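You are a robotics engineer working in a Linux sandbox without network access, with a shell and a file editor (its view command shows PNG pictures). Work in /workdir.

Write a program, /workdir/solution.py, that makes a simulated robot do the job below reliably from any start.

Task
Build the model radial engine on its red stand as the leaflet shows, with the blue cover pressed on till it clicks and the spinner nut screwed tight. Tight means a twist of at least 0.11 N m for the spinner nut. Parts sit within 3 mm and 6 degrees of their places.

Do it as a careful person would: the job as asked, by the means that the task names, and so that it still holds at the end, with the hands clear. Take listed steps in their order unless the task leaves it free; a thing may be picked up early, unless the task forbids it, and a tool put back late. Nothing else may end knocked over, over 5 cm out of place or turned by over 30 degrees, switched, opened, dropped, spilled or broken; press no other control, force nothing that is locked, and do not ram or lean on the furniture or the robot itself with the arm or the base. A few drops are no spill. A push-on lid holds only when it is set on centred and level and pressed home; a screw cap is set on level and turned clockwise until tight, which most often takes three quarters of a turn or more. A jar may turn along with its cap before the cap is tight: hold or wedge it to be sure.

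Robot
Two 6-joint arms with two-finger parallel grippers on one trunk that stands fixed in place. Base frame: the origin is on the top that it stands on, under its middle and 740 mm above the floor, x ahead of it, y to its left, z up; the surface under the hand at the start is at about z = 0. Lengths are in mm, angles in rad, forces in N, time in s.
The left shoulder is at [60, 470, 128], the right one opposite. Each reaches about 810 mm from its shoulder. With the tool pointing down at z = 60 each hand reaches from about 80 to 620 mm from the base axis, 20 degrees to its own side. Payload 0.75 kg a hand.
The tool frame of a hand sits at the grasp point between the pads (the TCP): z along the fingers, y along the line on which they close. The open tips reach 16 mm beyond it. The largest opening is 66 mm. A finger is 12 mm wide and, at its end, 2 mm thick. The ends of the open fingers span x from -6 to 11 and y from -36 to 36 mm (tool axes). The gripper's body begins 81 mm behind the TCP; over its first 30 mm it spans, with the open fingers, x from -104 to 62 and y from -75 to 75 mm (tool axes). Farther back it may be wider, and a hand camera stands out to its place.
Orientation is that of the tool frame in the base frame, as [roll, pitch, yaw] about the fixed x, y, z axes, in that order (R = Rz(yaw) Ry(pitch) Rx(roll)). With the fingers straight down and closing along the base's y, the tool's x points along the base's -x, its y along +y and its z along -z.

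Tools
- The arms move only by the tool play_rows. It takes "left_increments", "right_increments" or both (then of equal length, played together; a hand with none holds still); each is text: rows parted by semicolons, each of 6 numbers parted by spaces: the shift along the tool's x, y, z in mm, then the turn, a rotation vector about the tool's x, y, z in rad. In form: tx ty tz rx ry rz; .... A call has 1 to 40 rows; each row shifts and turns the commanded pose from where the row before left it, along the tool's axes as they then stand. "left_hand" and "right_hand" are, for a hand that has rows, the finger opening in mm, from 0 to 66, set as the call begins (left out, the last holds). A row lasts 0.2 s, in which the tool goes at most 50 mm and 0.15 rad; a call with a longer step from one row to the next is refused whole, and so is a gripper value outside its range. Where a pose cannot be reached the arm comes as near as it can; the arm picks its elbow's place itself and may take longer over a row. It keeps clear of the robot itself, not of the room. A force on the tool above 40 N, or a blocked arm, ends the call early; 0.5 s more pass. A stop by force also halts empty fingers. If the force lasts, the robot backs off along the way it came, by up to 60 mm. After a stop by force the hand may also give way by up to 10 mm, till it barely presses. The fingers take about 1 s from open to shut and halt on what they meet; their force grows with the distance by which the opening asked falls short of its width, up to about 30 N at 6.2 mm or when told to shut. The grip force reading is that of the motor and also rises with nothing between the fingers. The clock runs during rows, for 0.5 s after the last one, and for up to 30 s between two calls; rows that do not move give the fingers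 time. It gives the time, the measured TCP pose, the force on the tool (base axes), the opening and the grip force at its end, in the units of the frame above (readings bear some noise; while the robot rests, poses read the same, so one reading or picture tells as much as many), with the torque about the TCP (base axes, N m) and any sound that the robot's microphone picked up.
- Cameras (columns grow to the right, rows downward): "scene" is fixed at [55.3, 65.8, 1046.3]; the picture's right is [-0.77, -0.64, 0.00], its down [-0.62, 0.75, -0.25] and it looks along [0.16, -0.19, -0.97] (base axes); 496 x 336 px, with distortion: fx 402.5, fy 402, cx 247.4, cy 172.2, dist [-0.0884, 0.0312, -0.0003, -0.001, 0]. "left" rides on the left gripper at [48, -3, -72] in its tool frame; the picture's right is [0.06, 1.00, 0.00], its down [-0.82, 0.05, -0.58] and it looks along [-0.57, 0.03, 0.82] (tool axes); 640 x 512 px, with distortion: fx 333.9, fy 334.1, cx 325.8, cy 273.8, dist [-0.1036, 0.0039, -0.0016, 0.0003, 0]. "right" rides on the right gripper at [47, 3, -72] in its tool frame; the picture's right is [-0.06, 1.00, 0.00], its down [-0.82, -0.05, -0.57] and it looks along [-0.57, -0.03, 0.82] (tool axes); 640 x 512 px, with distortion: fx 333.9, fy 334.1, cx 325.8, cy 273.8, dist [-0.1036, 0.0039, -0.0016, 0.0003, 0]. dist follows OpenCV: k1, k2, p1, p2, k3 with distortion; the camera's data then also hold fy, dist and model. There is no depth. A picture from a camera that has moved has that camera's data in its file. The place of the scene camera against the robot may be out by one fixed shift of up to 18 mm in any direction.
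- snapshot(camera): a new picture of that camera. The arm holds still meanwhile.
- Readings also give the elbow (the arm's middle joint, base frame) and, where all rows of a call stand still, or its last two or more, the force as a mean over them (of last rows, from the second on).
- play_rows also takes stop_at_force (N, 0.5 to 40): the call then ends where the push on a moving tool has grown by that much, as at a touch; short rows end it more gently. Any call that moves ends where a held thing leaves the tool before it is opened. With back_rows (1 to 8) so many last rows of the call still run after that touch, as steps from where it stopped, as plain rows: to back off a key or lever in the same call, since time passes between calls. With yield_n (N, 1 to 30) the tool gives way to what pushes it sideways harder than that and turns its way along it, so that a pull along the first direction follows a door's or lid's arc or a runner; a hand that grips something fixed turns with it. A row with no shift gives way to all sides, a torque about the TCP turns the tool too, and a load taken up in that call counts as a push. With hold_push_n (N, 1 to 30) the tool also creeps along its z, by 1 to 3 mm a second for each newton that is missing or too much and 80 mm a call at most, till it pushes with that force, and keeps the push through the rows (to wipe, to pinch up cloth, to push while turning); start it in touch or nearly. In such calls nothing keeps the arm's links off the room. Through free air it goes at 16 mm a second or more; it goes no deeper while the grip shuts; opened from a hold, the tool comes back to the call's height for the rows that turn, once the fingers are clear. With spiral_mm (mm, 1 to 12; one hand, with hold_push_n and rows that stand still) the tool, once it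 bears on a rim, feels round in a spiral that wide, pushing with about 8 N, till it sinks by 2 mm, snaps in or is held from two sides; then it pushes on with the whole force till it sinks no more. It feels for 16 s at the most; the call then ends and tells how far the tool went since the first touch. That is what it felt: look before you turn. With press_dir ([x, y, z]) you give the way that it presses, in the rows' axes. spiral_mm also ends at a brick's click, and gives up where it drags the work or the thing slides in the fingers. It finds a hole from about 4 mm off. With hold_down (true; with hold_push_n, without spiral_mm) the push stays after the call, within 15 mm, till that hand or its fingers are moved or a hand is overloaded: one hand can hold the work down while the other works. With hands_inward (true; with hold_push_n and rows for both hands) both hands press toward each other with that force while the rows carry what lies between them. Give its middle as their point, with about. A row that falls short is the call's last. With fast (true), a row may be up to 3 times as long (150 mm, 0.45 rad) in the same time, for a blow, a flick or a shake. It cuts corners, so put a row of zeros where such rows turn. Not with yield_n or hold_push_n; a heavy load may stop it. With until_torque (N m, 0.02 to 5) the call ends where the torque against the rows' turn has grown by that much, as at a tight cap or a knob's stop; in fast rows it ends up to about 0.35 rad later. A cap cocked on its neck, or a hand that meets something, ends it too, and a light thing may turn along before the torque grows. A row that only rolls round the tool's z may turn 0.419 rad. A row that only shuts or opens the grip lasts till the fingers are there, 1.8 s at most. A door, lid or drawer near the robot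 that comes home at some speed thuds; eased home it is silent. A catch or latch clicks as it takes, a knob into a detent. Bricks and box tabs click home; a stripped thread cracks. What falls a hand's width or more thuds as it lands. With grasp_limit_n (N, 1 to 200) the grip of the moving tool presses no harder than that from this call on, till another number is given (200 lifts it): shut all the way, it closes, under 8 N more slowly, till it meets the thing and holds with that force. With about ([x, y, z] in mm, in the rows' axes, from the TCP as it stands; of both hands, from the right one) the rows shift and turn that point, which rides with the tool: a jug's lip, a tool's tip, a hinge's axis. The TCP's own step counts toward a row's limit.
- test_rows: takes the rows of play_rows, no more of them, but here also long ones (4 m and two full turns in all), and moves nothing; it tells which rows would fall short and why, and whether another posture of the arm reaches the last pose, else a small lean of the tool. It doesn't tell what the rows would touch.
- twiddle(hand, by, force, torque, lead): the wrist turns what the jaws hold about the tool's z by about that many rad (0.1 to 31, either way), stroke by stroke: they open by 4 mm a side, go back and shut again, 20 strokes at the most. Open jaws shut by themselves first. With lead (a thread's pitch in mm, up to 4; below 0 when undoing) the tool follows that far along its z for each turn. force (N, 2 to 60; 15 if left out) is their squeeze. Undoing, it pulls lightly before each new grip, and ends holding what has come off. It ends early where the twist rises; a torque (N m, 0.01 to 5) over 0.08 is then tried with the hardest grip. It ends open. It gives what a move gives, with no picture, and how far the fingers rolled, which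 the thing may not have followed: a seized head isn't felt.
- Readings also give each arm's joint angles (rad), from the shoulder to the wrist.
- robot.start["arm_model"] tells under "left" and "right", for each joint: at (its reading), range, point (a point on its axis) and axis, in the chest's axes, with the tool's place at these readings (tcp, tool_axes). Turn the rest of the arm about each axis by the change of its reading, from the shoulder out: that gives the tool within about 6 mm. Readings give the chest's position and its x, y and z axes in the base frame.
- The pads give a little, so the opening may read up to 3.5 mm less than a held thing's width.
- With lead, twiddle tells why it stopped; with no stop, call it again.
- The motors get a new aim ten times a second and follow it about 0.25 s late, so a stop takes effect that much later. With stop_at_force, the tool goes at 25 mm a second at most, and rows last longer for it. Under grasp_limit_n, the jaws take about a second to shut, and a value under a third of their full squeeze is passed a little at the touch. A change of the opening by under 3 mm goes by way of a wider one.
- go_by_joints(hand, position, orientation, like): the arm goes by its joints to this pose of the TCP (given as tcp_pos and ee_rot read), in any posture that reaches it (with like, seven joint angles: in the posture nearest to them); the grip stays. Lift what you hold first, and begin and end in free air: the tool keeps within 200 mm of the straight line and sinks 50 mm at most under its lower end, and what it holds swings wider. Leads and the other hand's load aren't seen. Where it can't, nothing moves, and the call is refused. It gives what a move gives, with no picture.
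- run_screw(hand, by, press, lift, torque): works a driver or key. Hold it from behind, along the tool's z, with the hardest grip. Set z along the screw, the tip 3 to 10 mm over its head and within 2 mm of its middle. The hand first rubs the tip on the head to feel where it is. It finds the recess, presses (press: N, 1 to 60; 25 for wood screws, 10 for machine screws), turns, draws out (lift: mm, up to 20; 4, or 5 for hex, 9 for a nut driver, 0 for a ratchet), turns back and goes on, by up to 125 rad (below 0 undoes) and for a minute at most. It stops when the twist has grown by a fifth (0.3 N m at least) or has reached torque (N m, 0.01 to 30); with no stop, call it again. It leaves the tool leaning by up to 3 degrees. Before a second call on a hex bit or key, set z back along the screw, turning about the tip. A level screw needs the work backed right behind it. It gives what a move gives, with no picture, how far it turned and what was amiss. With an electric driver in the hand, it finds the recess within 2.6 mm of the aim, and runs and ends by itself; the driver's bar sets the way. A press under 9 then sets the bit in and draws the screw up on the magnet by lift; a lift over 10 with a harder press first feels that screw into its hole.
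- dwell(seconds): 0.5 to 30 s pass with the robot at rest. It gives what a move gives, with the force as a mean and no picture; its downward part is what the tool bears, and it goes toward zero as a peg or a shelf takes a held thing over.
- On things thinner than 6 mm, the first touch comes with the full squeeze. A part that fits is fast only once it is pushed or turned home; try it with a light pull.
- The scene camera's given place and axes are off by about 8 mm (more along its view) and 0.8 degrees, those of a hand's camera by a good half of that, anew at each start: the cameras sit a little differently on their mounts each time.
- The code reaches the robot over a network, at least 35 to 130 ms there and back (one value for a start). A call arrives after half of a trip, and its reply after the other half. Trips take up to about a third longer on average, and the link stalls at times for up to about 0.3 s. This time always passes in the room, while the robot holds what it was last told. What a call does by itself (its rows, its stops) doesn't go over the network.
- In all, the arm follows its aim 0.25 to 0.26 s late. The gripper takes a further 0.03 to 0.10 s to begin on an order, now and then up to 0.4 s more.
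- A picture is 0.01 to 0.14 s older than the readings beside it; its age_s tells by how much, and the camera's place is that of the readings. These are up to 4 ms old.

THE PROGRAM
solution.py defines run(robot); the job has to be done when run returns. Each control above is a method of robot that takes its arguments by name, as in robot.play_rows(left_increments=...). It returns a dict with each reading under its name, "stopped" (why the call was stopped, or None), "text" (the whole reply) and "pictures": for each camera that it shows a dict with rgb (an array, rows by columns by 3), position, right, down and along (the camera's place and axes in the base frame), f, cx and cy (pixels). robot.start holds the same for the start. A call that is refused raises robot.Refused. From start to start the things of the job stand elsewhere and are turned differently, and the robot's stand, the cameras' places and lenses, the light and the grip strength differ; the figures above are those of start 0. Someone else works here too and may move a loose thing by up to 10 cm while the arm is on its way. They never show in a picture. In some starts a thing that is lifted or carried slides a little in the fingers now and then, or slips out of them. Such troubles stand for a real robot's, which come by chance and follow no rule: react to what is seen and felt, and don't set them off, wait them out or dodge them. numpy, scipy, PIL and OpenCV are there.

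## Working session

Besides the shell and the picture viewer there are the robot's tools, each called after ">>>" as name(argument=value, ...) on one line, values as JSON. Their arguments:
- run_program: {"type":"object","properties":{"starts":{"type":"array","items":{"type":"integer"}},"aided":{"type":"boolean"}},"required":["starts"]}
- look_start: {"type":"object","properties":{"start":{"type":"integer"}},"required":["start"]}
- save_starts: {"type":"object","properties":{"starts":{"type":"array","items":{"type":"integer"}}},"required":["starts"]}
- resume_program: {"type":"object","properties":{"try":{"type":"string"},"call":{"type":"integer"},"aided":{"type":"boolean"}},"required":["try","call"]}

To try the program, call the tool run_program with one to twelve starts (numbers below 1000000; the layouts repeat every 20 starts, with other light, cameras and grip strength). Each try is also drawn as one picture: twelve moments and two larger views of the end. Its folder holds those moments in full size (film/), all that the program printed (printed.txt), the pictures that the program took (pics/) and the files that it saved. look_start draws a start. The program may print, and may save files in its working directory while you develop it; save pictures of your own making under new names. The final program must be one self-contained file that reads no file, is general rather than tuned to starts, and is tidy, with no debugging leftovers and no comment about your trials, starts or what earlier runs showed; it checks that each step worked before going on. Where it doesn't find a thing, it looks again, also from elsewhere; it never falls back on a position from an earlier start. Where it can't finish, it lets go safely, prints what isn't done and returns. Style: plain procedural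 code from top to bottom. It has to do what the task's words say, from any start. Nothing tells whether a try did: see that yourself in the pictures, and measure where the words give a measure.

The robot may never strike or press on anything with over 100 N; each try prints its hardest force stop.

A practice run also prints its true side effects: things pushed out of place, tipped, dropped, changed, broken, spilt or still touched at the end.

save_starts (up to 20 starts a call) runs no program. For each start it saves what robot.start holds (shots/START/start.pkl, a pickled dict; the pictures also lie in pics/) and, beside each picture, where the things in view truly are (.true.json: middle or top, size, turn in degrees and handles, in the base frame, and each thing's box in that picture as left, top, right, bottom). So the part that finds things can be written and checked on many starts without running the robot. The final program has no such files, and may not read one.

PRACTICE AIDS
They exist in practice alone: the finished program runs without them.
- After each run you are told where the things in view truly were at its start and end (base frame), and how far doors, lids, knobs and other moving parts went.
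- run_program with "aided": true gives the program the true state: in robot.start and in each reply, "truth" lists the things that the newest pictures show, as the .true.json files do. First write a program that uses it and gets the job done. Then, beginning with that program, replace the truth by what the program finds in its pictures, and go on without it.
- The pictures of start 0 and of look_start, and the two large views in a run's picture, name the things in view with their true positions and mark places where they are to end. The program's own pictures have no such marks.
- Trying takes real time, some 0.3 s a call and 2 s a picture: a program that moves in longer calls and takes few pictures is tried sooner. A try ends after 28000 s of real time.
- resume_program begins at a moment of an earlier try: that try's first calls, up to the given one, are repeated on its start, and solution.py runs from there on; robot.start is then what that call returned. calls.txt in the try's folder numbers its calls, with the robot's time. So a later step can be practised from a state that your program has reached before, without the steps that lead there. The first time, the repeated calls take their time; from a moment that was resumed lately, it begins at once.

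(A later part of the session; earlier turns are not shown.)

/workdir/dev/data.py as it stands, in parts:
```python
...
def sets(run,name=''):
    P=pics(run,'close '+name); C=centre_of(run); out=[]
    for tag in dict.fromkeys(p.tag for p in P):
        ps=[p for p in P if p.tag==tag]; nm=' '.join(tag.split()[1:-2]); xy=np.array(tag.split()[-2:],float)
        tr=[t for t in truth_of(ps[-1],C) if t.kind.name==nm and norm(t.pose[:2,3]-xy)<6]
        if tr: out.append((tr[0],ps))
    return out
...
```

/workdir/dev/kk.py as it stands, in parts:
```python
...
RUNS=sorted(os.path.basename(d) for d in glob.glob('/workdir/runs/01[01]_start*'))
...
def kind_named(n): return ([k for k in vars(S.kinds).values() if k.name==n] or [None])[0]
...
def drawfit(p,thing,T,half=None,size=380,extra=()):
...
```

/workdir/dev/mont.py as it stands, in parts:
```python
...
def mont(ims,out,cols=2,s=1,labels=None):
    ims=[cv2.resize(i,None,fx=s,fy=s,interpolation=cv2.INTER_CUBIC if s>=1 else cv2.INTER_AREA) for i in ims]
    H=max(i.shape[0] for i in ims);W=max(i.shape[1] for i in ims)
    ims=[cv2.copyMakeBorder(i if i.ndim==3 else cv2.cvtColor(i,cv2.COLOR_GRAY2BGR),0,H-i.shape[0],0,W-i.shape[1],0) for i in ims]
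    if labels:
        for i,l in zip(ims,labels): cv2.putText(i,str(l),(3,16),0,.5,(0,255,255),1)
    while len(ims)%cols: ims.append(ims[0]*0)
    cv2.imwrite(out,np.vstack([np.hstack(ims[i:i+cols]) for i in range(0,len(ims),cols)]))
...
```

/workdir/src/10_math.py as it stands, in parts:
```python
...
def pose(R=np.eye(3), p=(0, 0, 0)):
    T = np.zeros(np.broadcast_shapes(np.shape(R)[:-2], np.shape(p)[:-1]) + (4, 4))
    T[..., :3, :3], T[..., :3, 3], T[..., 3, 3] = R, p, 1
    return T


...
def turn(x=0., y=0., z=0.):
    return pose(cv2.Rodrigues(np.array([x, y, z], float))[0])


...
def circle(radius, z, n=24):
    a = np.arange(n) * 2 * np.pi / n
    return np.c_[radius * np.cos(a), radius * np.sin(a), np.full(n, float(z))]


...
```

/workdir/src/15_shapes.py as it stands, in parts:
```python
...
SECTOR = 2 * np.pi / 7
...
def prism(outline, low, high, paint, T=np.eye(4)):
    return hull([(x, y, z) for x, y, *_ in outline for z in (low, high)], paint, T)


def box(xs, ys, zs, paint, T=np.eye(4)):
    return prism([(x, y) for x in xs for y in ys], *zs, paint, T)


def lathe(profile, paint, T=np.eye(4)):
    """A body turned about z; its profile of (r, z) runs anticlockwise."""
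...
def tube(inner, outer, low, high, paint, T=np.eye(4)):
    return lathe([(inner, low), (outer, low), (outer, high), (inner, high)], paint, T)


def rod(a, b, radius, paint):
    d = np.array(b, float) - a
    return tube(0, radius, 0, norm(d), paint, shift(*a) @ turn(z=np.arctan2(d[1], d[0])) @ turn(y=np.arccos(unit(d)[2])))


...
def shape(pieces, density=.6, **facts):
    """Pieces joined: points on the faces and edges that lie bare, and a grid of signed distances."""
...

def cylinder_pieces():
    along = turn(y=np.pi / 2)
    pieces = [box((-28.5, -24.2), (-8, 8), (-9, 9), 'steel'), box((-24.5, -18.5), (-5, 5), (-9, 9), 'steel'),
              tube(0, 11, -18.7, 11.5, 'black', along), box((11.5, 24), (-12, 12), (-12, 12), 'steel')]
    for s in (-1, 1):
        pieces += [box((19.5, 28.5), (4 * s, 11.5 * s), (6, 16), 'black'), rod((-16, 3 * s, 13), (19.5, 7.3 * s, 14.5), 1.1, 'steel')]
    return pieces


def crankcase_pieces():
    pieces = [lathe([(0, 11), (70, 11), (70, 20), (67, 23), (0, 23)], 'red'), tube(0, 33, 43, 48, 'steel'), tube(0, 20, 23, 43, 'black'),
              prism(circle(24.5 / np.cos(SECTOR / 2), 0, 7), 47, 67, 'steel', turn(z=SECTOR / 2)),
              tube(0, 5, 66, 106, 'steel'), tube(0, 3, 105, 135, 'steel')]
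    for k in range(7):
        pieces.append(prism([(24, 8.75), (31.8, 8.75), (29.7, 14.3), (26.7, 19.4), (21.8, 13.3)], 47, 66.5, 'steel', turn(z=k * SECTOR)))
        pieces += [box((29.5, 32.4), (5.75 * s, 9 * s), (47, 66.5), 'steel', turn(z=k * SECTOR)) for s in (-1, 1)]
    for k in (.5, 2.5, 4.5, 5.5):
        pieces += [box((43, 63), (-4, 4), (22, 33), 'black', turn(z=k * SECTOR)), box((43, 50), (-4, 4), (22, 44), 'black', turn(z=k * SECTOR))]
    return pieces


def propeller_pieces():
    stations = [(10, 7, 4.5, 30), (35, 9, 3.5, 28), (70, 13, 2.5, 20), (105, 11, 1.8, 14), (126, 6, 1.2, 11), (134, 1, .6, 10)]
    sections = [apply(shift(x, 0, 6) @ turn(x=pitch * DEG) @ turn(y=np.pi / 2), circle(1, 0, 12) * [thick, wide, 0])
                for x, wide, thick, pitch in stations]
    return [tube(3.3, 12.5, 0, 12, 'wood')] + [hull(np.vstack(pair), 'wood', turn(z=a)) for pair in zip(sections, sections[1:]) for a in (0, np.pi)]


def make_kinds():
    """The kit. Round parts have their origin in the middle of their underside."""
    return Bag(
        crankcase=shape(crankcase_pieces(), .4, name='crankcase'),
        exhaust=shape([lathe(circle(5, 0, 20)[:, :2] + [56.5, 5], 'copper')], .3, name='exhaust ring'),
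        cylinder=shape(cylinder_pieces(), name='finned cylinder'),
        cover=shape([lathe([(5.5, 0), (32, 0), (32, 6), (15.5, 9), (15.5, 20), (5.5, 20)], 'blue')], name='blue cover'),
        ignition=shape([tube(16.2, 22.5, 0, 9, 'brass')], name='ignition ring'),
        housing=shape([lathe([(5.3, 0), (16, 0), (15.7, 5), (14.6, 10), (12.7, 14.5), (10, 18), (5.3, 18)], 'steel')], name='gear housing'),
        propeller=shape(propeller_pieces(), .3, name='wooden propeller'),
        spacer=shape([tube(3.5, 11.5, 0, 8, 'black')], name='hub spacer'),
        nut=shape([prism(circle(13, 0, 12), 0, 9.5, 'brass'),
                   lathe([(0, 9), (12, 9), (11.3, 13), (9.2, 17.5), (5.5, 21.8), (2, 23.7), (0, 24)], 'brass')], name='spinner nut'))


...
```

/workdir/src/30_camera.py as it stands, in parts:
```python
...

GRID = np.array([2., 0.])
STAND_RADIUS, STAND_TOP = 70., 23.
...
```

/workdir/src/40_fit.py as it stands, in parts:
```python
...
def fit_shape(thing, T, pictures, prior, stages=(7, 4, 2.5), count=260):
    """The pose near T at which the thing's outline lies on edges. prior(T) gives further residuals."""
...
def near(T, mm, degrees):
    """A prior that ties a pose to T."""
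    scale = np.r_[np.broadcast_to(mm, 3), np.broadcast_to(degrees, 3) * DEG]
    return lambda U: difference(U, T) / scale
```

```bash
cd /workdir; cat src/40_fit.py src/80_start.py src/dbg.py; cat dev/kk.py dev/data.py dev/dims.py dev/x4.py
```

```text
# ---------------------------------------------------------------- fitting shapes to pictures

def in_the_open(kind, X, eye):
    """Which points this shape does not hide from the eye; all in the shape's frame."""
    steps = np.r_[1.2:8:.9, 8:min(2 * kind.radius, 110):1.8]
    return distance_to(kind, X[:, None] + unit(eye - X)[:, None] * steps[:, None]).min(1) > -.35


def outline(kind, eye, count):
    """Points on the edges that show from eye, and for each the way across it, square to the line of sight."""
    X, along, a, b = np.moveaxis(kind.edges, 1, 0)
    ray = unit(eye - X)
    fa, fb = np.sum(a * ray, 1), np.sum(b * ray, 1)
    across = np.cross(along, ray)
    crease = (np.sum(a * b, 1) < .8) & (np.minimum(fa, fb) > .12)
    i = np.nonzero(((fa * fb <= 0) | crease) & (norm(across) > .35))[0]
    i = i[np.linspace(0, len(i) - 1, min(len(i), int(1.5 * count))).astype(int)]
    i = i[in_the_open(kind, X[i], eye)]
    return X[i], unit(across[i]) * np.sign(np.sum(across[i] * (a + b)[i], 1))[:, None]


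def unobstructed(pic, X, thing):
    """Which points lie in the picture, hidden neither by the fingers nor by other things."""
    eye = pic.camera[:3, 3]
    shown = sample(pic.free, project(pic, X)) > .9
    if thing.held:
        shown |= np.abs(apply(pic.mount @ inv(pic.camera), X)[:, 1]) < pic.width / 2 - .3
    for other, T in pic.things:
        if other is not thing:
            Y, e = apply(inv(T), X), apply(inv(T), eye)
            ray = unit(e - Y)
            t = np.maximum(-np.sum(Y * ray, 1), 0)
            i = np.nonzero(shown & (norm(Y + ray * t[:, None]) < other.kind.radius))[0]
            steps = np.maximum(t[i, None] + np.arange(-other.kind.radius, other.kind.radius, 2), 2)
            shown[i] = distance_to(other.kind, Y[i, None] + ray[i, None] * steps[..., None]).min(1, initial=FAR) > 0
    return shown


def edge_profiles(thing, T, pic, reach, count):
    """For points of the outline: how strong an edge the picture has at each half pixel across it."""
    eye = pic.camera[:3, 3]
    X, across = outline(thing.kind, apply(inv(T), eye), count)
    X, across = apply(T, X), across @ T[:3, :3].T
    shown = unobstructed(pic, X, thing)
    X, across = X[shown], across[shown]
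    uv = project(pic, X)
    step = project(pic, X + .1 * across) - uv
    along = unit(project(pic, X + .1 * np.cross(across, unit(eye - X))) - uv)
    normal = along[:, ::-1] * [1, -1]
    size = np.sum(step * normal, 1) * 10
    at = uv[:, None] + normal[:, None] * np.arange(-reach - 1, reach + 1.1, .5)[:, None]
    values = sum(sample(pic.tones, at + along[:, None] * side) for side in (-1.5, 0, 1.5)) / 3
    inside = np.all((at > 2) & (at < np.array(pic.free.shape[::-1]) - 3), -1)
    change = norm(values[:, 3:-1] - values[:, 1:-3]) * inside[:, 2:-2] / (values.mean((1, 2))[:, None] + 20)
    return X, across / np.abs(size)[:, None], np.where((size < 0)[:, None], change[:, ::-1], change)


def edge_peaks(change):
    """Where each profile has its edges, to a fraction of a pixel, and how much each counts."""
    before, here, after = change[:, :-2], change[:, 1:-1], change[:, 2:]
    bulge = np.maximum(2 * here - before - after, 1e-6)
    places = (np.arange(here.shape[1]) - here.shape[1] // 2 + np.clip((after - before) / bulge / 2, -.5, .5)) / 2
    strength = np.maximum(here - .025, 0)
    return places, (here >= before) & (here > after), strength / (strength + .15) * here / (change.max(1, keepdims=True) + .02)


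def fit_shape(thing, T, pictures, prior, stages=(7, 4, 2.5), count=260):
    """The pose near T at which the thing's outline lies on edges. prior(T) gives further residuals."""
    for reach in stages:
        lines = [edge_profiles(thing, T, pic, np.ceil(reach), count) for pic in pictures]
        X, across, change = [np.concatenate(parts) for parts in zip(*lines)]
        if len(X) < 12:
            return Bag(pose=T, match=0., points=0, spread=np.full(6, np.inf))
        places, peak, strength = edge_peaks(change)
        J = np.c_[across, np.cross(X - T[:3, 3], across)] / np.sum(across ** 2, 1)[:, None]
        r = prior(T)
        P = np.array([prior(nudged(T, d)) - r for d in np.eye(6) * 1e-4]).T * 1e4
        d = np.zeros(6)
        for width in np.geomspace(.5 * reach, max(.18 * reach, .6), 8):
            off = places - (J @ d)[:, None]
            pull = peak * strength * np.exp(-.5 * (off / width) ** 2)
            total = pull.sum(1)
            W = total / (total + .08) / (4 * width ** 2)
            H = (J.T * W) @ J + P.T @ P
            d += np.linalg.solve(H, (J.T * W) @ (np.sum(pull * off, 1) / (total + 1e-9)) - P.T @ (r + P @ d))
        T = nudged(T, d)
    return Bag(pose=T, match=np.mean(total / (total + .15)), points=len(X), spread=np.sqrt(np.diag(np.linalg.inv(H))))


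def near(T, mm, degrees):
    """A prior that ties a pose to T."""
    scale = np.r_[np.broadcast_to(mm, 3), np.broadcast_to(degrees, 3) * DEG]
    return lambda U: difference(U, T) / scale


def lens_of(picture):
    K = np.array([[picture['f'], 0, picture['cx']], [0, picture.get('fy', picture['f']), picture['cy']], [0, 0, 1]], float)
    return Bag(K=K, dist=np.array(picture.get('dist', np.zeros(5)), float), size=np.shape(picture['rgb'])[:2])


def set_up(robot):
    S.robot, S.arms, S.clicks = robot, [], 0
    S.settles = []  # DBG
    S.kinds = make_kinds()
    S.finger, S.body = make_hand()
    S.engine = Bag(kind=S.kinds.crankcase, pose=np.eye(4), held=False)
    S.things = [S.engine]
    for name, side in (('left', 1), ('right', -1)):
        picture = robot.start['pictures'][name]
        arm = Bag(name=name, side=side, shoulder=SHOULDER * [1, side, 1], drift=np.zeros(6),
                  band=np.zeros((2, 6)), sightings=[], grip=OPEN, load=None, lens=lens_of(picture),
                  given_mount=inv(read_pose(robot.start, name)) @ camera_pose(picture))
        set_model(arm, MODEL_GUESS)
        arm.home = inverse(arm, shift(230, 340 * side, 260) @ upright(-.65 * side))
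        S.arms.append(arm)
    take_readings(robot.start)
    for arm in S.arms:
        lose_aim(arm)
        renew_aim(arm, arm.home)


import pickle as _pk, time as _tm, os as _os
np.set_printoptions(precision=2, suppress=True, linewidth=200)
_D = Bag(pics=[], t0=_tm.process_time(), truth=None, sim=0, n=0, calls=0, log=[], aims=[])
def dbg(*a):
    print('[%d %4.0f]' % (_D.calls, _D.sim), *a, file=open('dbg.txt', 'a'))
def keep(arm, pic):
    _D.n += 1
    _D.pics.append((dict(n=_D.n, call=_D.calls, arm=arm.name, truth=_D.truth, stand=arm.stand.copy(), given=arm.given_mount, model=arm.model.copy(), tag=getattr(S, 'tag', '')), pic))
    if len(_D.pics) > 3: flush_pics(1)
def flush_pics(leave=0):
    if not leave: _pk.dump((_D.log, _D.aims + [[a.aim for a in S.arms]]), open('log.pkl', 'wb'))
    _os.makedirs('k', exist_ok=True)
    while len(_D.pics) > leave:
        d, pic = _D.pics.pop(0)
        d.update({k: v for k, v in vars(pic).items() if not (isinstance(v, np.ndarray) and v.size > 5000)})
        d['png'] = cv2.imencode('.png', pic.rgb.astype('u1')[:, :, ::-1], [cv2.IMWRITE_PNG_COMPRESSION, 1])[1]
        _pk.dump(d, open('k/%04d.pkl' % d['call'], 'wb'))
_call = call
def call(control, **args):
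    _D.aims.append([getattr(a, 'aim', np.zeros(6)).copy() for a in S.arms])
    r = _call(control, **args)
    _D.calls += 1; _D.sim = r.get('time_s', _D.sim); _D.truth = r.get('truth', _D.truth)
    for arm in S.arms:
        if arm.name + '_force' in r: _D.log.append((_D.calls, _D.sim, arm.name, control, getattr(S, 'tag', ''), arm.q.copy(), np.array(r[arm.name + '_force'] + r[arm.name + '_ft_torque']), arm.width, arm.squeeze))
    _D.last = r
    odd = {k: v for k, v in r.items() if not k.startswith(('left_', 'right_', 'chest', 'left joints', 'right joints')) and k not in ('stopped', 'text', 'time_s', 'truth', 'pictures', 'taken')}
    if odd or r['stopped']: dbg('   reply', control, r['stopped'], odd)
    return r
def true_things(name):
    off = S.arms[0].stand
    for t in _D.truth or []:
        if t['name'] == 'crankcase': _D.C = np.r_[t['centre'][:2], 0]
    return [(np.array(t['centre']) - _D.C, t['yaw'], t['tilt']) for t in _D.truth or [] if t['name'] == name]
def true_pose(t):
    """rough pose of a true thing in the work frame"""
    name = t['name']; kind = [k for k in vars(S.kinds).values() if k.name == name]
    if not kind or name == 'crankcase': return None, None
    k = kind[0]; mid = (k.corners.min(0) + k.corners.max(0)) / 2
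    return k, shift(*(np.array(t['centre']) - _D.C)) @ turn(z=t['yaw'] * DEG) @ shift(*-mid)
"""tools for the pictures kept by debug builds"""
import sys,glob,pickle,os
sys.path.insert(0,'/workdir/dev')
_src=''.join(open(f).read() for f in sorted(glob.glob('/workdir/src/[0-9]*.py')))
exec(compile(_src,'src','exec'))
from mont import mont
np.set_printoptions(precision=2, suppress=True, linewidth=190)
QUIET=[False]
def dbg(*a):
    if not QUIET[0]: print(*a)
def keep(*a): pass
def K(run,call=None):
    f=run if call is None else glob.glob('/workdir/runs/%s*/k/%04d.pkl'%(run,call))[0]
    d=pickle.load(open(f,'rb')); p=Bag(**d); p.rgb=np.float32(cv2.imdecode(d['png'],1)[:,:,::-1]); colours(p); return p
def calls(run): return [int(os.path.basename(f)[:4]) for f in sorted(glob.glob('/workdir/runs/%s*/k/*.pkl'%run))]
def bgr(p,gamma=.75): return (255*(np.clip(p.rgb,0,255)/255)**gamma).astype('u1')[:,:,::-1].copy()
def zoom(p,X,half,s,lines=(),gamma=.75,flip=True,pts=(),uv=None):
    u,v=project(p,np.array(X,float)) if uv is None else uv; u0,v0=int(u-half),int(v-half)
    M=np.array([[s,0,-u0*s+(s-1)/2],[0,s,-v0*s+(s-1)/2]],float)
    im=cv2.warpAffine(bgr(p,gamma),M,(int(2*half*s),int(2*half*s)),flags=cv2.INTER_CUBIC)
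    return over(p,im,M,lines,pts,flip)
def over(p,im,M,lines,pts,flip):
    for L in lines:
        col=(0,255,255)
        if isinstance(L,tuple): L,col=L
        uv=project(p,np.array(L,float))@M[:,:2].T+M[:,2]
        cv2.polylines(im,[np.int32(np.clip(uv,-1e5,1e5)*16)],False,col,1,cv2.LINE_AA,4)
    for L in pts:
        col=(0,0,255)
        if isinstance(L,tuple): L,col=L
        L=np.array(L,float)
        for uv in (project(p,L) if L.shape[1]==3 else L)@M[:,:2].T+M[:,2]:
            cv2.circle(im,tuple(np.int32(np.clip(uv,-1e5,1e5)*16).tolist()),8,col,-1,cv2.LINE_AA,4)
    return im[::-1,::-1].copy() if flip else im
def full(p,lines=(),pts=(),gamma=.75,flip=True): return over(p,bgr(p,gamma),np.eye(3)[:2],lines,pts,flip)
def circ(c,r,z,n=64):
    a=np.linspace(0,2*np.pi,n+1); return np.c_[c[0]+r*np.cos(a),c[1]+r*np.sin(a),np.full(n+1,z)]
def plane(p,O,U,V,ur,vr,s,gamma=.7,step=5):
    us=np.arange(ur[0],ur[1],1/s); vs=np.arange(vr[1],vr[0],-1/s)
    X=np.array(O,float)+us[None,:,None]*np.array(U,float)+vs[:,None,None]*np.array(V,float)
    uv=project(p,X).astype('f4')
    im=cv2.remap(bgr(p,gamma),uv[...,0],uv[...,1],cv2.INTER_CUBIC)
    if step:
      for u in range(int(np.ceil(ur[0]/step))*step,int(ur[1])+1,step):
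        for v in range(int(np.ceil(vr[0]/step))*step,int(vr[1])+1,step):
            cv2.circle(im,(int(round((u-ur[0])*s)),int(round((vr[1]-v)*s))),1,(0,0,255),-1)
        cv2.putText(im,str(u),(int((u-ur[0])*s)-8,im.shape[0]-3),0,.35,(0,255,255),1)
      for v in range(int(np.ceil(vr[0]/step))*step,int(vr[1])+1,step): cv2.putText(im,str(v),(1,int((vr[1]-v)*s)+4),0,.35,(0,255,255),1)
    return im
if __name__=='__main__':
    run=sys.argv[1]; cs=[int(c) for c in sys.argv[4:]] or calls(run)
    mont([full(K(run,c)) for c in cs],'/workdir/v/a.png',int(sys.argv[2]),float(sys.argv[3]),cs)
def old_pics():
    out={}
    for k,p in pickle.load(open('/workdir/dev/pics4.pkl','rb')).items():
        out[k]=Bag(rgb=np.float32(p['rgb']),K=p['K'],dist=p['D'],camera=pose(p['R'],p['c']),truth=p.get('truth'))
    return out
RUNS=sorted(os.path.basename(d) for d in glob.glob('/workdir/runs/01[01]_start*'))
def init():
    S.kinds=make_kinds(); S.finger,S.body=make_hand(); S.engine=Bag(kind=S.kinds.crankcase,pose=np.eye(4),held=False); S.things=[S.engine]
def centre_of(run):
    n=int(run.split('start')[1])%20
    l=[l for l in open('/workdir/truth_all.txt') if 'crankcase' in l][n]
    return np.array([float(v) for v in l.split('[')[1].split(',')[:2]]+[0])
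def kind_named(n): return ([k for k in vars(S.kinds).values() if k.name==n] or [None])[0]
def truth_of(p,C):
    out=[]
    for t in p.truth:
        k=kind_named(t['name'])
        if k is None or k is S.kinds.crankcase: continue
        mid=(k.corners.min(0)+k.corners.max(0))/2
        out.append(Bag(kind=k,centre=np.array(t['centre'])-C,yaw=t['yaw']*DEG,tilt=t['tilt']*DEG,mid=mid,pose=shift(*(np.array(t['centre'])-C))@turn(z=t['yaw']*DEG)@shift(*-mid)))
    return out
def load(run,tag=None):
    out=[]
    for c in calls(run):
        d=pickle.load(open('/workdir/runs/%s/k/%04d.pkl'%(run,c),'rb'))
        if tag is None or d['tag'].startswith(tag):
            p=K(run,c); p.run=run
            p.hand=Bag(lens=Bag(K=p.K,dist=p.dist,size=(512,640)),mount=p.mount,name=p.arm)
            p.free=past_fingers(p.hand,p.width); out.append(p)
    return out
MATC=np.float32([62,95,76])
def prep(P):
    for arm in ('left','right'):
        m=[np.median(p.rgb[(p.green>0)&(p.free>0)],0) for p in P if p.arm==arm and p.tag=='survey' and ((p.green>0)&(p.free>0)).sum()>5000]
        for p in P:
            if p.arm==arm:
                p.mat=np.median(m,0); p.tones=cv2.GaussianBlur(p.rgb,(0,0),.6)*np.float32(MATC/p.mat); p.things=[]
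    return P
def drawfit(p,thing,T,half=None,size=380,extra=()):
    X,a=outline(thing.kind,apply(inv(T),p.camera[:3,3]),500); X=apply(T,X); sh=unobstructed(p,X,thing)
    c=apply(T,(thing.kind.corners.min(0)+thing.kind.corners.max(0))/2)
    half=half or int(min(thing.kind.radius,70)*1.25*334/norm(c-p.camera[:3,3]))
    u,v=project(p,c); s=size/2/half; M=np.array([[s,0,-(u-half)*s],[0,s,-(v-half)*s]])
    im=cv2.warpAffine(bgr(p,.65),M,(size,size),flags=cv2.INTER_CUBIC)
    for Y,col in [(X[sh],(0,255,255))]+list(extra):
      for uv in project(p,Y)@M[:,:2].T+M[:,2]: cv2.circle(im,tuple(np.int32(np.clip(uv,-1e4,1e4)*16).tolist()),9,col,-1,cv2.LINE_AA,4)
    return im[::-1,::-1].copy()
def close_sets(run):
    P=prep(load(run)); C=centre_of(run); out=[]
    for tag in dict.fromkeys(p.tag for p in P if p.tag.startswith('close')):
        ps=[p for p in P if p.tag==tag]; name=' '.join(tag.split()[1:-2]); xy=np.array(tag.split()[-2:],float)
        tr=[t for t in truth_of(ps[-1],C) if t.kind.name==name and norm(t.pose[:2,3]-xy)<6]
        if tr: out.append((tr[0],ps))
    return P,out
from kk import *
init()
def cached():
    f='/tmp/sets.pkl'
    if not os.path.exists(f):
        out={}
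        for run in RUNS:
            P=prep(load(run))
            for p in P:
                p.rgb8=p.rgb.astype('u1'); del p.rgb,p.green,p.red,p.free,p.tones,p.png
            out[run]=P
            pickle.dump(P,open('/tmp/set_%s.pkl'%run,'wb')); out[run]=None
        pickle.dump(1,open(f,'wb'))
def pics(run,tag=''):
    cached(); P=[p for p in pickle.load(open('/tmp/set_%s.pkl'%run,'rb')) if p.tag.startswith(tag)]
    for p in P:
        p.rgb=np.float32(p.rgb8); p.free=past_fingers(p.hand,p.width); p.tones=cv2.GaussianBlur(p.rgb,(0,0),.6)*np.float32(MATC/p.mat)
    return P
def sets(run,name=''):
    P=pics(run,'close '+name); C=centre_of(run); out=[]
    for tag in dict.fromkeys(p.tag for p in P):
        ps=[p for p in P if p.tag==tag]; nm=' '.join(tag.split()[1:-2]); xy=np.array(tag.split()[-2:],float)
        tr=[t for t in truth_of(ps[-1],C) if t.kind.name==nm and norm(t.pose[:2,3]-xy)<6]
        if tr: out.append((tr[0],ps))
    return out
def ruled(im,ur,vr,s,step=1):
    im=np.clip(im,0,255).astype('u1')[:,:,::-1].copy()
    for u in np.arange(np.ceil(ur[0]),ur[1],step):
        for v in np.arange(np.ceil(vr[0]),vr[1],step):
            cv2.circle(im,(int(round((u-ur[0])*s)),int(round((v-vr[0])*s))),1,(0,0,255) if u%5==0 and v%5==0 else (255,120,0),-1 if u%5==0 and v%5==0 else 0) if (u%5==0 or v%5==0) else 0
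        if u%5==0: cv2.putText(im,'%d'%u,(int((u-ur[0])*s)-8,im.shape[0]-3),0,.4,(0,255,255),1)
    for v in np.arange(np.ceil(vr[0]/5)*5,vr[1],5): cv2.putText(im,'%d'%v,(1,int((v-vr[0])*s)+4),0,.4,(0,255,255),1)
    return im
from data import *
from scipy.spatial import cKDTree
def feat(e): return np.c_[e[:,0],3*unit(e[:,2]+e[:,3]),3*np.abs(e[:,1])]
def refine(make,th,items,rounds=4,sig=.7,count=400,density=.6):
    """items: (pose, pics, prior)"""
    names=list(th); x0=np.array([th[n] for n in names],float); x=x0.copy(); poses=[i[0] for i in items]
    for it in range(rounds):
        k=shape(make(Bag(**dict(zip(names,x)))),density); thing=Bag(kind=k,held=False)
        D=[]
        for j in range(len(x)):
            e=shape(make(Bag(**dict(zip(names,x+.1*np.eye(len(x))[j])))),density).edges
            i=cKDTree(feat(e)).query(feat(k.edges))[1]; d=e[i,0]-k.edges[:,0]; d-=e[i,1]*np.sum(d*e[i,1],1)[:,None]
            d[norm(d)>.25]=0; D.append(d*10)
        D=np.array(D); tree=cKDTree(k.edges[:,0])
        H=np.eye(len(x))/sig**2; g=(x0-x)/sig**2; ms=[]; ds=[]
        for n,(T0,ps,prior) in enumerate(items):
            f=fit_shape(thing,poses[n],ps,prior,(4,2.5),count); T=poses[n]=f.pose; ms.append(f.match); ds.append(difference(T,T0))
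            if not f.points: continue
            X,across,change=[np.concatenate(q) for q in zip(*[edge_profiles(thing,T,p,3,count) for p in ps])]
            places,peak,strength=edge_peaks(change); pull=peak*strength*np.exp(-.5*(places/(1.3 if it<rounds-2 else .9))**2); tot=pull.sum(1)
            e=(pull*places).sum(1)/(tot+1e-9); W=tot/(tot+.08)/4
            a=across/np.sum(across**2,1)[:,None]; J=np.c_[a,np.cross(X-T[:3,3],a)]
            B=np.einsum('jnc,nc->nj',D[:,tree.query(apply(inv(T),X))[1]],a@T[:3,:3])
            r=prior(T); P=np.array([prior(nudged(T,d))-r for d in np.eye(6)*1e-4]).T*1e4
            A=np.linalg.inv((J.T*W)@J+P.T@P); C=(J.T*W)@B
            H+=(B.T*W)@B-C.T@A@C; g+=(B.T*W)@e-C.T@A@((J.T*W)@e-P.T@r)
        x=x+1.2*np.linalg.solve(H,g); ds=np.array(ds)*[1,1,1,57,57,57]
        if it in (0,rounds-1): print('match %.3f'%np.mean(ms),'mean',np.median(ds,0),'sd',ds.std(0))
    print(', '.join('%s=%.2f(%.2f)'%(n,v,s) for n,v,s in zip(names,x,np.sqrt(np.diag(np.linalg.inv(H))))))
    return thing,poses
def level_items(name,zs=.4,yaw=2,maxn=40):
    out=[]
    for run in RUNS:
        for t,ps in sets(run,name):
            if t.tilt<.005 and all(hasattr(p,'grid') for p in ps) and len(out)<maxn:
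                T=t.pose.copy(); g=min((0,11,18),key=lambda g:abs(T[2,3]+t.kind.corners[:,2].min()-g)); T[2,3]=g-t.kind.corners[:,2].min(); T[:2,3]+=[.3,.25]
                for p in ps: p.rgb=p.rgb8
                out.append((T,ps,near(T,[.5,.5,zs],[.5,.5,yaw])))
    print(name,len(out)); return out

def note_truth(known):
    true_things('crankcase')
    for t in _D.truth or []:
        k, T = true_pose(t)
        if k is None: continue
        same = [a for a in known if a.kind is k and (k is not S.kinds.cylinder or norm(a.pose[:3, 3] - T[:3, 3]) < 15)]
        if same: same[0].pose = T
        else: known.append(Bag(kind=k, pose=T, held=False))
def run(robot):
    set_up(robot); _D.truth = robot.start['truth']
    global look
    look0 = look; true_things('crankcase')
    def look(arm, learn=False):
        p = look0(arm, learn); note_truth(S.things); return p
    try:
        for arm in S.arms:
            S.tag = 'survey'
            pics = survey(arm, work_area(arm), calibrate(arm), True); dbg(arm.name, 'pictures', len(pics))
            S.tag = 'close'
            for thing in list(S.things[1:]):
                p = thing.pose[:3, 3]
                if (p[1] + arm.stand[1]) * arm.side < 0: continue
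                for dist, width in ((190, 66), (135, 46)):
                    S.tag = 'close %s %d %d' % (thing.kind.name, p[0], p[1])
                    target = p + [0, -50 * (thing.kind is S.kinds.exhaust), 5] + RANDOM.normal(0, 4, 3)
                    o = viewpoints(arm, target, dist)
                    if not len(o): dbg('no view', S.tag); continue
                    m = RANDOM.uniform(0, 1, len(o)) - (2 if dist < 150 else .5) * tilt(tool_at(arm, o)) - .1 * norm(o - arm.q)
                    if go_to_best(arm, o, m, width): look(arm, True)
                    else: dbg('no way', S.tag)
            S.tag = 'engine'
            for az in RANDOM.uniform(0, 7, 3):
                o = viewpoints(arm, [25 * np.cos(az), 25 * np.sin(az), 67], 150)
                if len(o) and go_to_best(arm, o, RANDOM.uniform(0, 1, len(o)) - tilt(tool_at(arm, o)), 22): look(arm, True)
            S.tag = 'jitter'
            for i in range(4):
                play(arm, [arm.aim + RANDOM.normal(0, 1e-4, 6)], rest=2); look(arm)
            travel(arm, arm.home, OPEN)
    except Trouble as e:
        dbg('TROUBLE', e)
    finally:
        flush_pics()
```

View /workdir/start0/pics/000_scene.png

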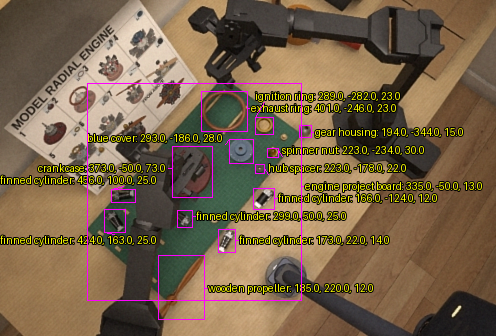

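```bash
cd /workdir; cat dev/x2.py; cat dev/x3.py; ls /tmp/*.py /tmp/*.pkl; ls runs
```

```text
def pick(arm, G, width, name):
    S.tag = 'pick ' + name
    over(arm, shift(z=32) @ G, width); look(arm); settle(arm, shift(z=32) @ G, .8, 3, 1 * DEG, tries=2)
    glide(arm, G, 5, rest=2); state(arm, T=G)
    set_grip(arm, 0, 5); state(arm, T=G); look(arm); truth(name, G[:3, 3])
    H = tool_at(arm)
    glide(arm, shift(z=30) @ G, 6, rest=2); look(arm); truth(name, G[:3, 3]); state(arm)
    return H
def put(arm, G, above, name, width, force=3, point=(0, 0, 0), drop=True):
    S.tag = 'put ' + name
    A = shift(z=above) @ G
    over(arm, shift(z=10) @ A); look(arm); glide(arm, A, 4, rest=2); settle(arm, A, .4, 1.5, point=point, tries=4); look(arm); state(arm, T=A); truth(name, A[:3, 3])
    for z in ([above - 8, above - 16] if above > 24 else []) + [above * .4, 0]:
        glide(arm, shift(z=z) @ G, 3, rest=1); state(arm, T=shift(z=z) @ G)
    push(arm, G, (0, 0, -force), point); state(arm, T=G); look(arm); truth(name, G[:3, 3])
    if drop: release(arm, width, name)
def release(arm, width, name):
    G = tool_at(arm)
    push(arm, G, (0, 0, 0)); set_grip(arm, width, 4)
    glide(arm, G @ shift(z=-40), 8, rest=1); look(arm); truth(name, G[:3, 3])
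def run(robot):
    set_up(robot)
    L, R = S.arms
    try:
        calibrate(R)
        S.tag = 'dyn'
        T = shift(-130, -60, 130) @ upright(0); goto(R, T); a0 = R.aim.copy(); rng = np.random.default_rng(0)
        for i in range(24):
            play(R, [a0 + rng.uniform(-1, 1, 6) * [.007, .025, .01, .008, .008, .01]]); call('dwell', seconds=.5); call('dwell', seconds=1)
        G0 = shift(0, -56.5, 0) @ turn(x=20 * DEG) @ upright(0) @ shift(-2, 0, -10)
        H = pick(R, shift(28, -196, 23) @ G0, 26, 'exhaust ring')
        put(R, turn(z=-13 * DEG) @ shift(0, 0, 33) @ G0, 45, 'exhaust ring', 18, 1)
        park(R)
        calibrate(L)
        for near, k, yaw in (((-131, 244, 25), 2, np.pi), ((32, 176, 27), 1, 0)):
            look(L); c, a, _ = truth('finned cylinder', np.array(near))
            over(L, shift(*c) @ shift(z=70) @ upright(a * DEG + yaw if k == 2 else a * DEG)); look(L); c, a, _ = truth('finned cylinder', c)
            G0 = shift(17, 0, -6) @ upright(yaw) @ shift(-3, 0, -14)
            P = shift(c[0], c[1], c[2] - 2) @ turn(z=a * DEG)
            H = pick(L, P @ G0, 44, 'finned cylinder')
            put(L, turn(z=k * 2 * np.pi / 7) @ shift(53.5, 0, 58) @ G0, 23, 'finned cylinder', 32, 3, apply(inv(G0), (-26, 0, -9)))
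        park(L)
        G0 = shift(0, 0, 10.5) @ upright(.6) @ shift(-2, 0, -16)
        pick(R, shift(-80, -136, 18) @ G0, 50, 'blue cover')
        G = shift(0, 0, 67) @ G0
        put(R, G, 72, 'blue cover', 40, 4, drop=False)
        for f in (8, 12, 16, 20, 25):
            push(R, G, (0, 0, -f)); state(R, T=G)
            if S.clicks: break
        look(R); truth('blue cover'); release(R, 40, 'blue cover')
        G0 = shift(0, 0, 1) @ upright(.6) @ shift(-2, 0, -16)
        pick(R, shift(-84, -232, 18) @ G0, 60, 'ignition ring')
        put(R, shift(0, 0, 76) @ G0, 63, 'ignition ring', 54, 2)
        c = truth('gear housing') or (np.array([-218, -156, 9.]),)
        pick(R, shift(c[0][0], c[0][1], 0) @ G0, 50, 'gear housing')
        put(R, shift(0, 0, 87) @ G0, 52, 'gear housing', 42, 2)
        G1 = shift(0, 0, 2) @ upright(np.pi / 2) @ shift(-2, 0, -16)
        pick(R, shift(-142, 48, 18) @ G1, 46, 'wooden propeller')
        put(R, shift(0, 0, 105) @ G1, 34, 'wooden propeller', 36, 2)
        G1 = shift(0, 0, 1) @ upright(np.pi / 2) @ shift(-2, 0, -16)
        pick(R, shift(-150, -128, 18) @ G1, 42, 'hub spacer')
        put(R, shift(0, 0, 117) @ G1, 22, 'hub spacer', 33, 2)
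        G1 = shift(0, 0, 1.5) @ upright(0) @ shift(0, 0, -16)
        pick(R, shift(-150, -184, 18) @ G1, 44, 'spinner nut')
        put(R, shift(0, 0, 129) @ G1, 10, 'spinner nut', 33, 2, drop=False)
        for i in range(3):
            r = call('twiddle', hand='right', by=6.3, force=15, torque=.15, lead=1); dbg(r['text'][:900]); state(R); look(R); truth('spinner nut'); truth('wooden propeller')
    finally:
        flush_pics()

def tt():
    return ' '.join('%s z%d y%d' % (t['name'][:4], t['centre'][2], t['yaw']) for t in _D.truth or [] if t['name'][:4] in ('spin', 'wood', 'cran', 'hub '))
def spin(arm, by, step=.4, say=True, **o):
    n = int(abs(by) / step) + 1
    reply = call('play_rows', right_increments='; '.join(['0 0 0 0 0 %.5f' % (by / n)] * n + ['0 0 0 0 0 0'] * (1 if o else 2)), **o)
    arm.aim = arm.aim + [0, 0, 0, 0, 0, by]
    if say: dbg('q6 %.3f' % arm.q[5], tool_at(arm)[:3, 3], 'w', arm.width, 'Tz', reply['right_ft_torque'][2], 'lag6 %.1f' % (arm.q[5] * 1e3 - arm.aim[5] * 1e3), tt())
    return not reply['stopped']
def run(robot):
    S.robot, S.arms, S.clicks, S.settles = robot, [], 0, []
    log, aims = _pk.load(open('/workdir/runs/007_start16/log.pkl', 'rb'))
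    k = _pk.load(open('/workdir/runs/007_start16/k/0372.pkl', 'rb'))
    R = Bag(name='right', side=-1, shoulder=np.array([60., -470, 128.]), drift=np.zeros(6), band=np.zeros((2, 6)), sightings=[], grip=0, load=None)
    R.zero, R.flex, R.stand, R.mount = np.array([1.6, -.03, .01, -4.86, -.26, -1.81]) * DEG, .015, k['stand'], k['mount']
    R.given_mount = k['mount'] @ np.eye(4); R.given_mount[:3, 3] -= [-4.01, -5.03, 6.81]
    S.arms.append(R); R.aim = aims[372][1]; R.q = k['q']
    try:
        spin(R, 2.7 - R.aim[5]); turned = 1.75; tight = False
        for stroke in range(9):
            inch(R, np.zeros(6), 1, False); set_grip(R, 36, 2); spin(R, -2.7 - R.aim[5], say=False)
            T = shift(-.5, 0, 149.7 - turned / 6.28) @ pose(tool_at(R)[:3, :3]); settle(R, T, 1, 1, tries=3)
            set_grip(R, 0, 4)
            if turned < 28: spin(R, 5.4); turned += 5.4; continue
            while R.aim[5] < 2.7 and not tight:
                tight = not spin(R, min(1.8, 2.701 - R.aim[5]), .15, until_torque=.08); turned += 1.8
            if tight: break
        R.aim[5] = R.q[5]
        spin(R, .001)
        for i in range(22): spin(R, .01 if i < 10 else .03)
        spin(R, -.03); set_grip(R, 40, 3); snapshot(R); spin(R, .001)
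        glide(R, shift(z=50) @ tool_at(R)); renew_aim(R)
        rng = np.random.default_rng(1)
        for i in range(10):
            T = shift(rng.uniform(-160, -100), rng.uniform(-200, 80), rng.uniform(150, 190)) @ upright(rng.uniform(-1.5, 1.5))
            goto(R, shift(z=25) @ T); glide(R, T, 6); d0 = difference(tool_at(R), T)[:3]
            ok = settle(R, T, .35, 1); d1 = difference(tool_at(R), T); call('dwell', seconds=1.5); d2 = difference(tool_at(R), T)[:3]
            J = jacobian(R); inch(R, np.array([0, -5 / J[2, 1], 0, 0, 0, 0]))
            dbg(d0, ok and S.settles[-1], d1[:3], round(norm(d1[3:]) / DEG, 1), d2, difference(tool_at(R), T)[:3])
        dbg(R.band * 1e3)
    finally:
        flush_pics()
/tmp/g.py
/tmp/set_010_start20.pkl
/tmp/set_010_start23.pkl
/tmp/set_011_start21.pkl
/tmp/set_011_start22.pkl
/tmp/set_011_start24.pkl
/tmp/set_011_start25.pkl
/tmp/set_011_start29.pkl
/tmp/set_011_start32.pkl
/tmp/set_011_start33.pkl
/tmp/set_011_start35.pkl
/tmp/set_011_start36.pkl
/tmp/set_011_start38.pkl
/tmp/sets.pkl
002_start4
003_start6
004_start16
005_start12
005_start3
006_start14
007_start16
008_start16
009_start16
010_start20
010_start23
011_start21
011_start22
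011_start24
011_start25
011_start29
011_start32
011_start33
011_start35
011_start36
011_start38
```

```bash
cd /workdir; python3 - <<'E'
import re
s=open('src/15_shapes.py').read()
a=s.index('def cylinder_pieces'); b=s.index('def propeller_pieces')
s=s[:a]+'''def cylinder_pieces():
    pieces = [box((-28.6, -24.4), (-8, 8), (-9, 8.8), 'steel'), box((-24.6, -17.9), (-5.1, 5.1), (-9, 8.8), 'steel'),
              tube(0, 11.5, -18.1, 10.6, 'black', turn(y=np.pi / 2)), box((10.6, 22.4), (-12.2, 12.2), (-12, 11.6), 'steel')]
    for s in (-1, 1):
        pieces += [box((18.9, 28), (4 * s, 10.5 * s), (5.6, 16), 'black'), rod((-17.7, 3 * s, 13.4), (21, 7.5 * s, 15), .8, 'steel')]
    return pieces


def crankcase_pieces():
    pieces = [lathe([(0, 11), (70, 11), (70, 20), (67, 23), (0, 23)], 'red'), tube(0, 33, 43, 48, 'steel'), tube(0, 20, 23, 43, 'black'),
              prism(circle(24.3 / np.cos(SECTOR / 2), 0, 7), 47, 67, 'steel', turn(z=SECTOR / 2)),
              tube(0, 5, 66, 106, 'steel'), tube(0, 3, 105, 135, 'steel')]
    for k in range(7):
        pieces.append(prism([(24, 9), (31.9, 9), (29.8, 14.4), (26.9, 19.3), (22, 13.1)], 47, 67, 'steel', turn(z=k * SECTOR)))
        pieces += [box((30, 32.5), (6 * s, 9.2 * s), (47, 67), 'steel', turn(z=k * SECTOR)) for s in (-1, 1)]
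    for k in (.5, 2.5, 4.5, 5.5):
        pieces += [box((43, 63), (-4, 4), (22, 33), 'black', turn(z=k * SECTOR)), box((43, 50), (-4, 4), (22, 44), 'black', turn(z=k * SECTOR))]
    return pieces


'''+s[b:]
s=s.replace("""shape([prism(circle(13, 0, 12), 0, 9.5, 'brass'),
                   lathe([(0, 9), (12, 9), (11.3, 13), (9.2, 17.5), (5.5, 21.8), (2, 23.7), (0, 24)], 'brass')], name""","""shape([lathe([(0, 0), (12.8, 0), (12.8, 9.5), (11.5, 9.5), (11, 13), (9.2, 17.5), (5.5, 21.8), (2, 23.7), (0, 24)], 'brass')], name""")
open('src/15_shapes.py','w').write(s)
s=open('src/30_camera.py').read()
s=s.replace("GRID = np.array([2., 0.])","GRID = np.array([1.7, -.25])")
open('src/30_camera.py','w').write(s)
E
cat > /tmp/g.py <<'E'
from data import *
ims=[]
for name in ('blue cover','ignition ring','gear housing','hub spacer','spinner nut'):
    k=kind_named(name); th=Bag(kind=k,held=False); n=0
    for run in RUNS[2:]:
        for t,ps in sets(run,name):
            if n>=6: break
            if not all(hasattr(p,'grid') for p in ps): continue
            T=t.pose.copy(); T[:2,3]+=[.3,.25]
            f=fit_shape(th,T,ps,near(T,[1,1,1],[2,2,1]))
            ims.append(drawfit(ps[-1],th,f.pose,size=300)); n+=1
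    while n<6: ims.append(np.zeros((300,300,3),'u1')); n+=1
mont(ims,'/workdir/v/a.png',6,1)
E
./py /tmp/g.py
```

```text
(no output)
```

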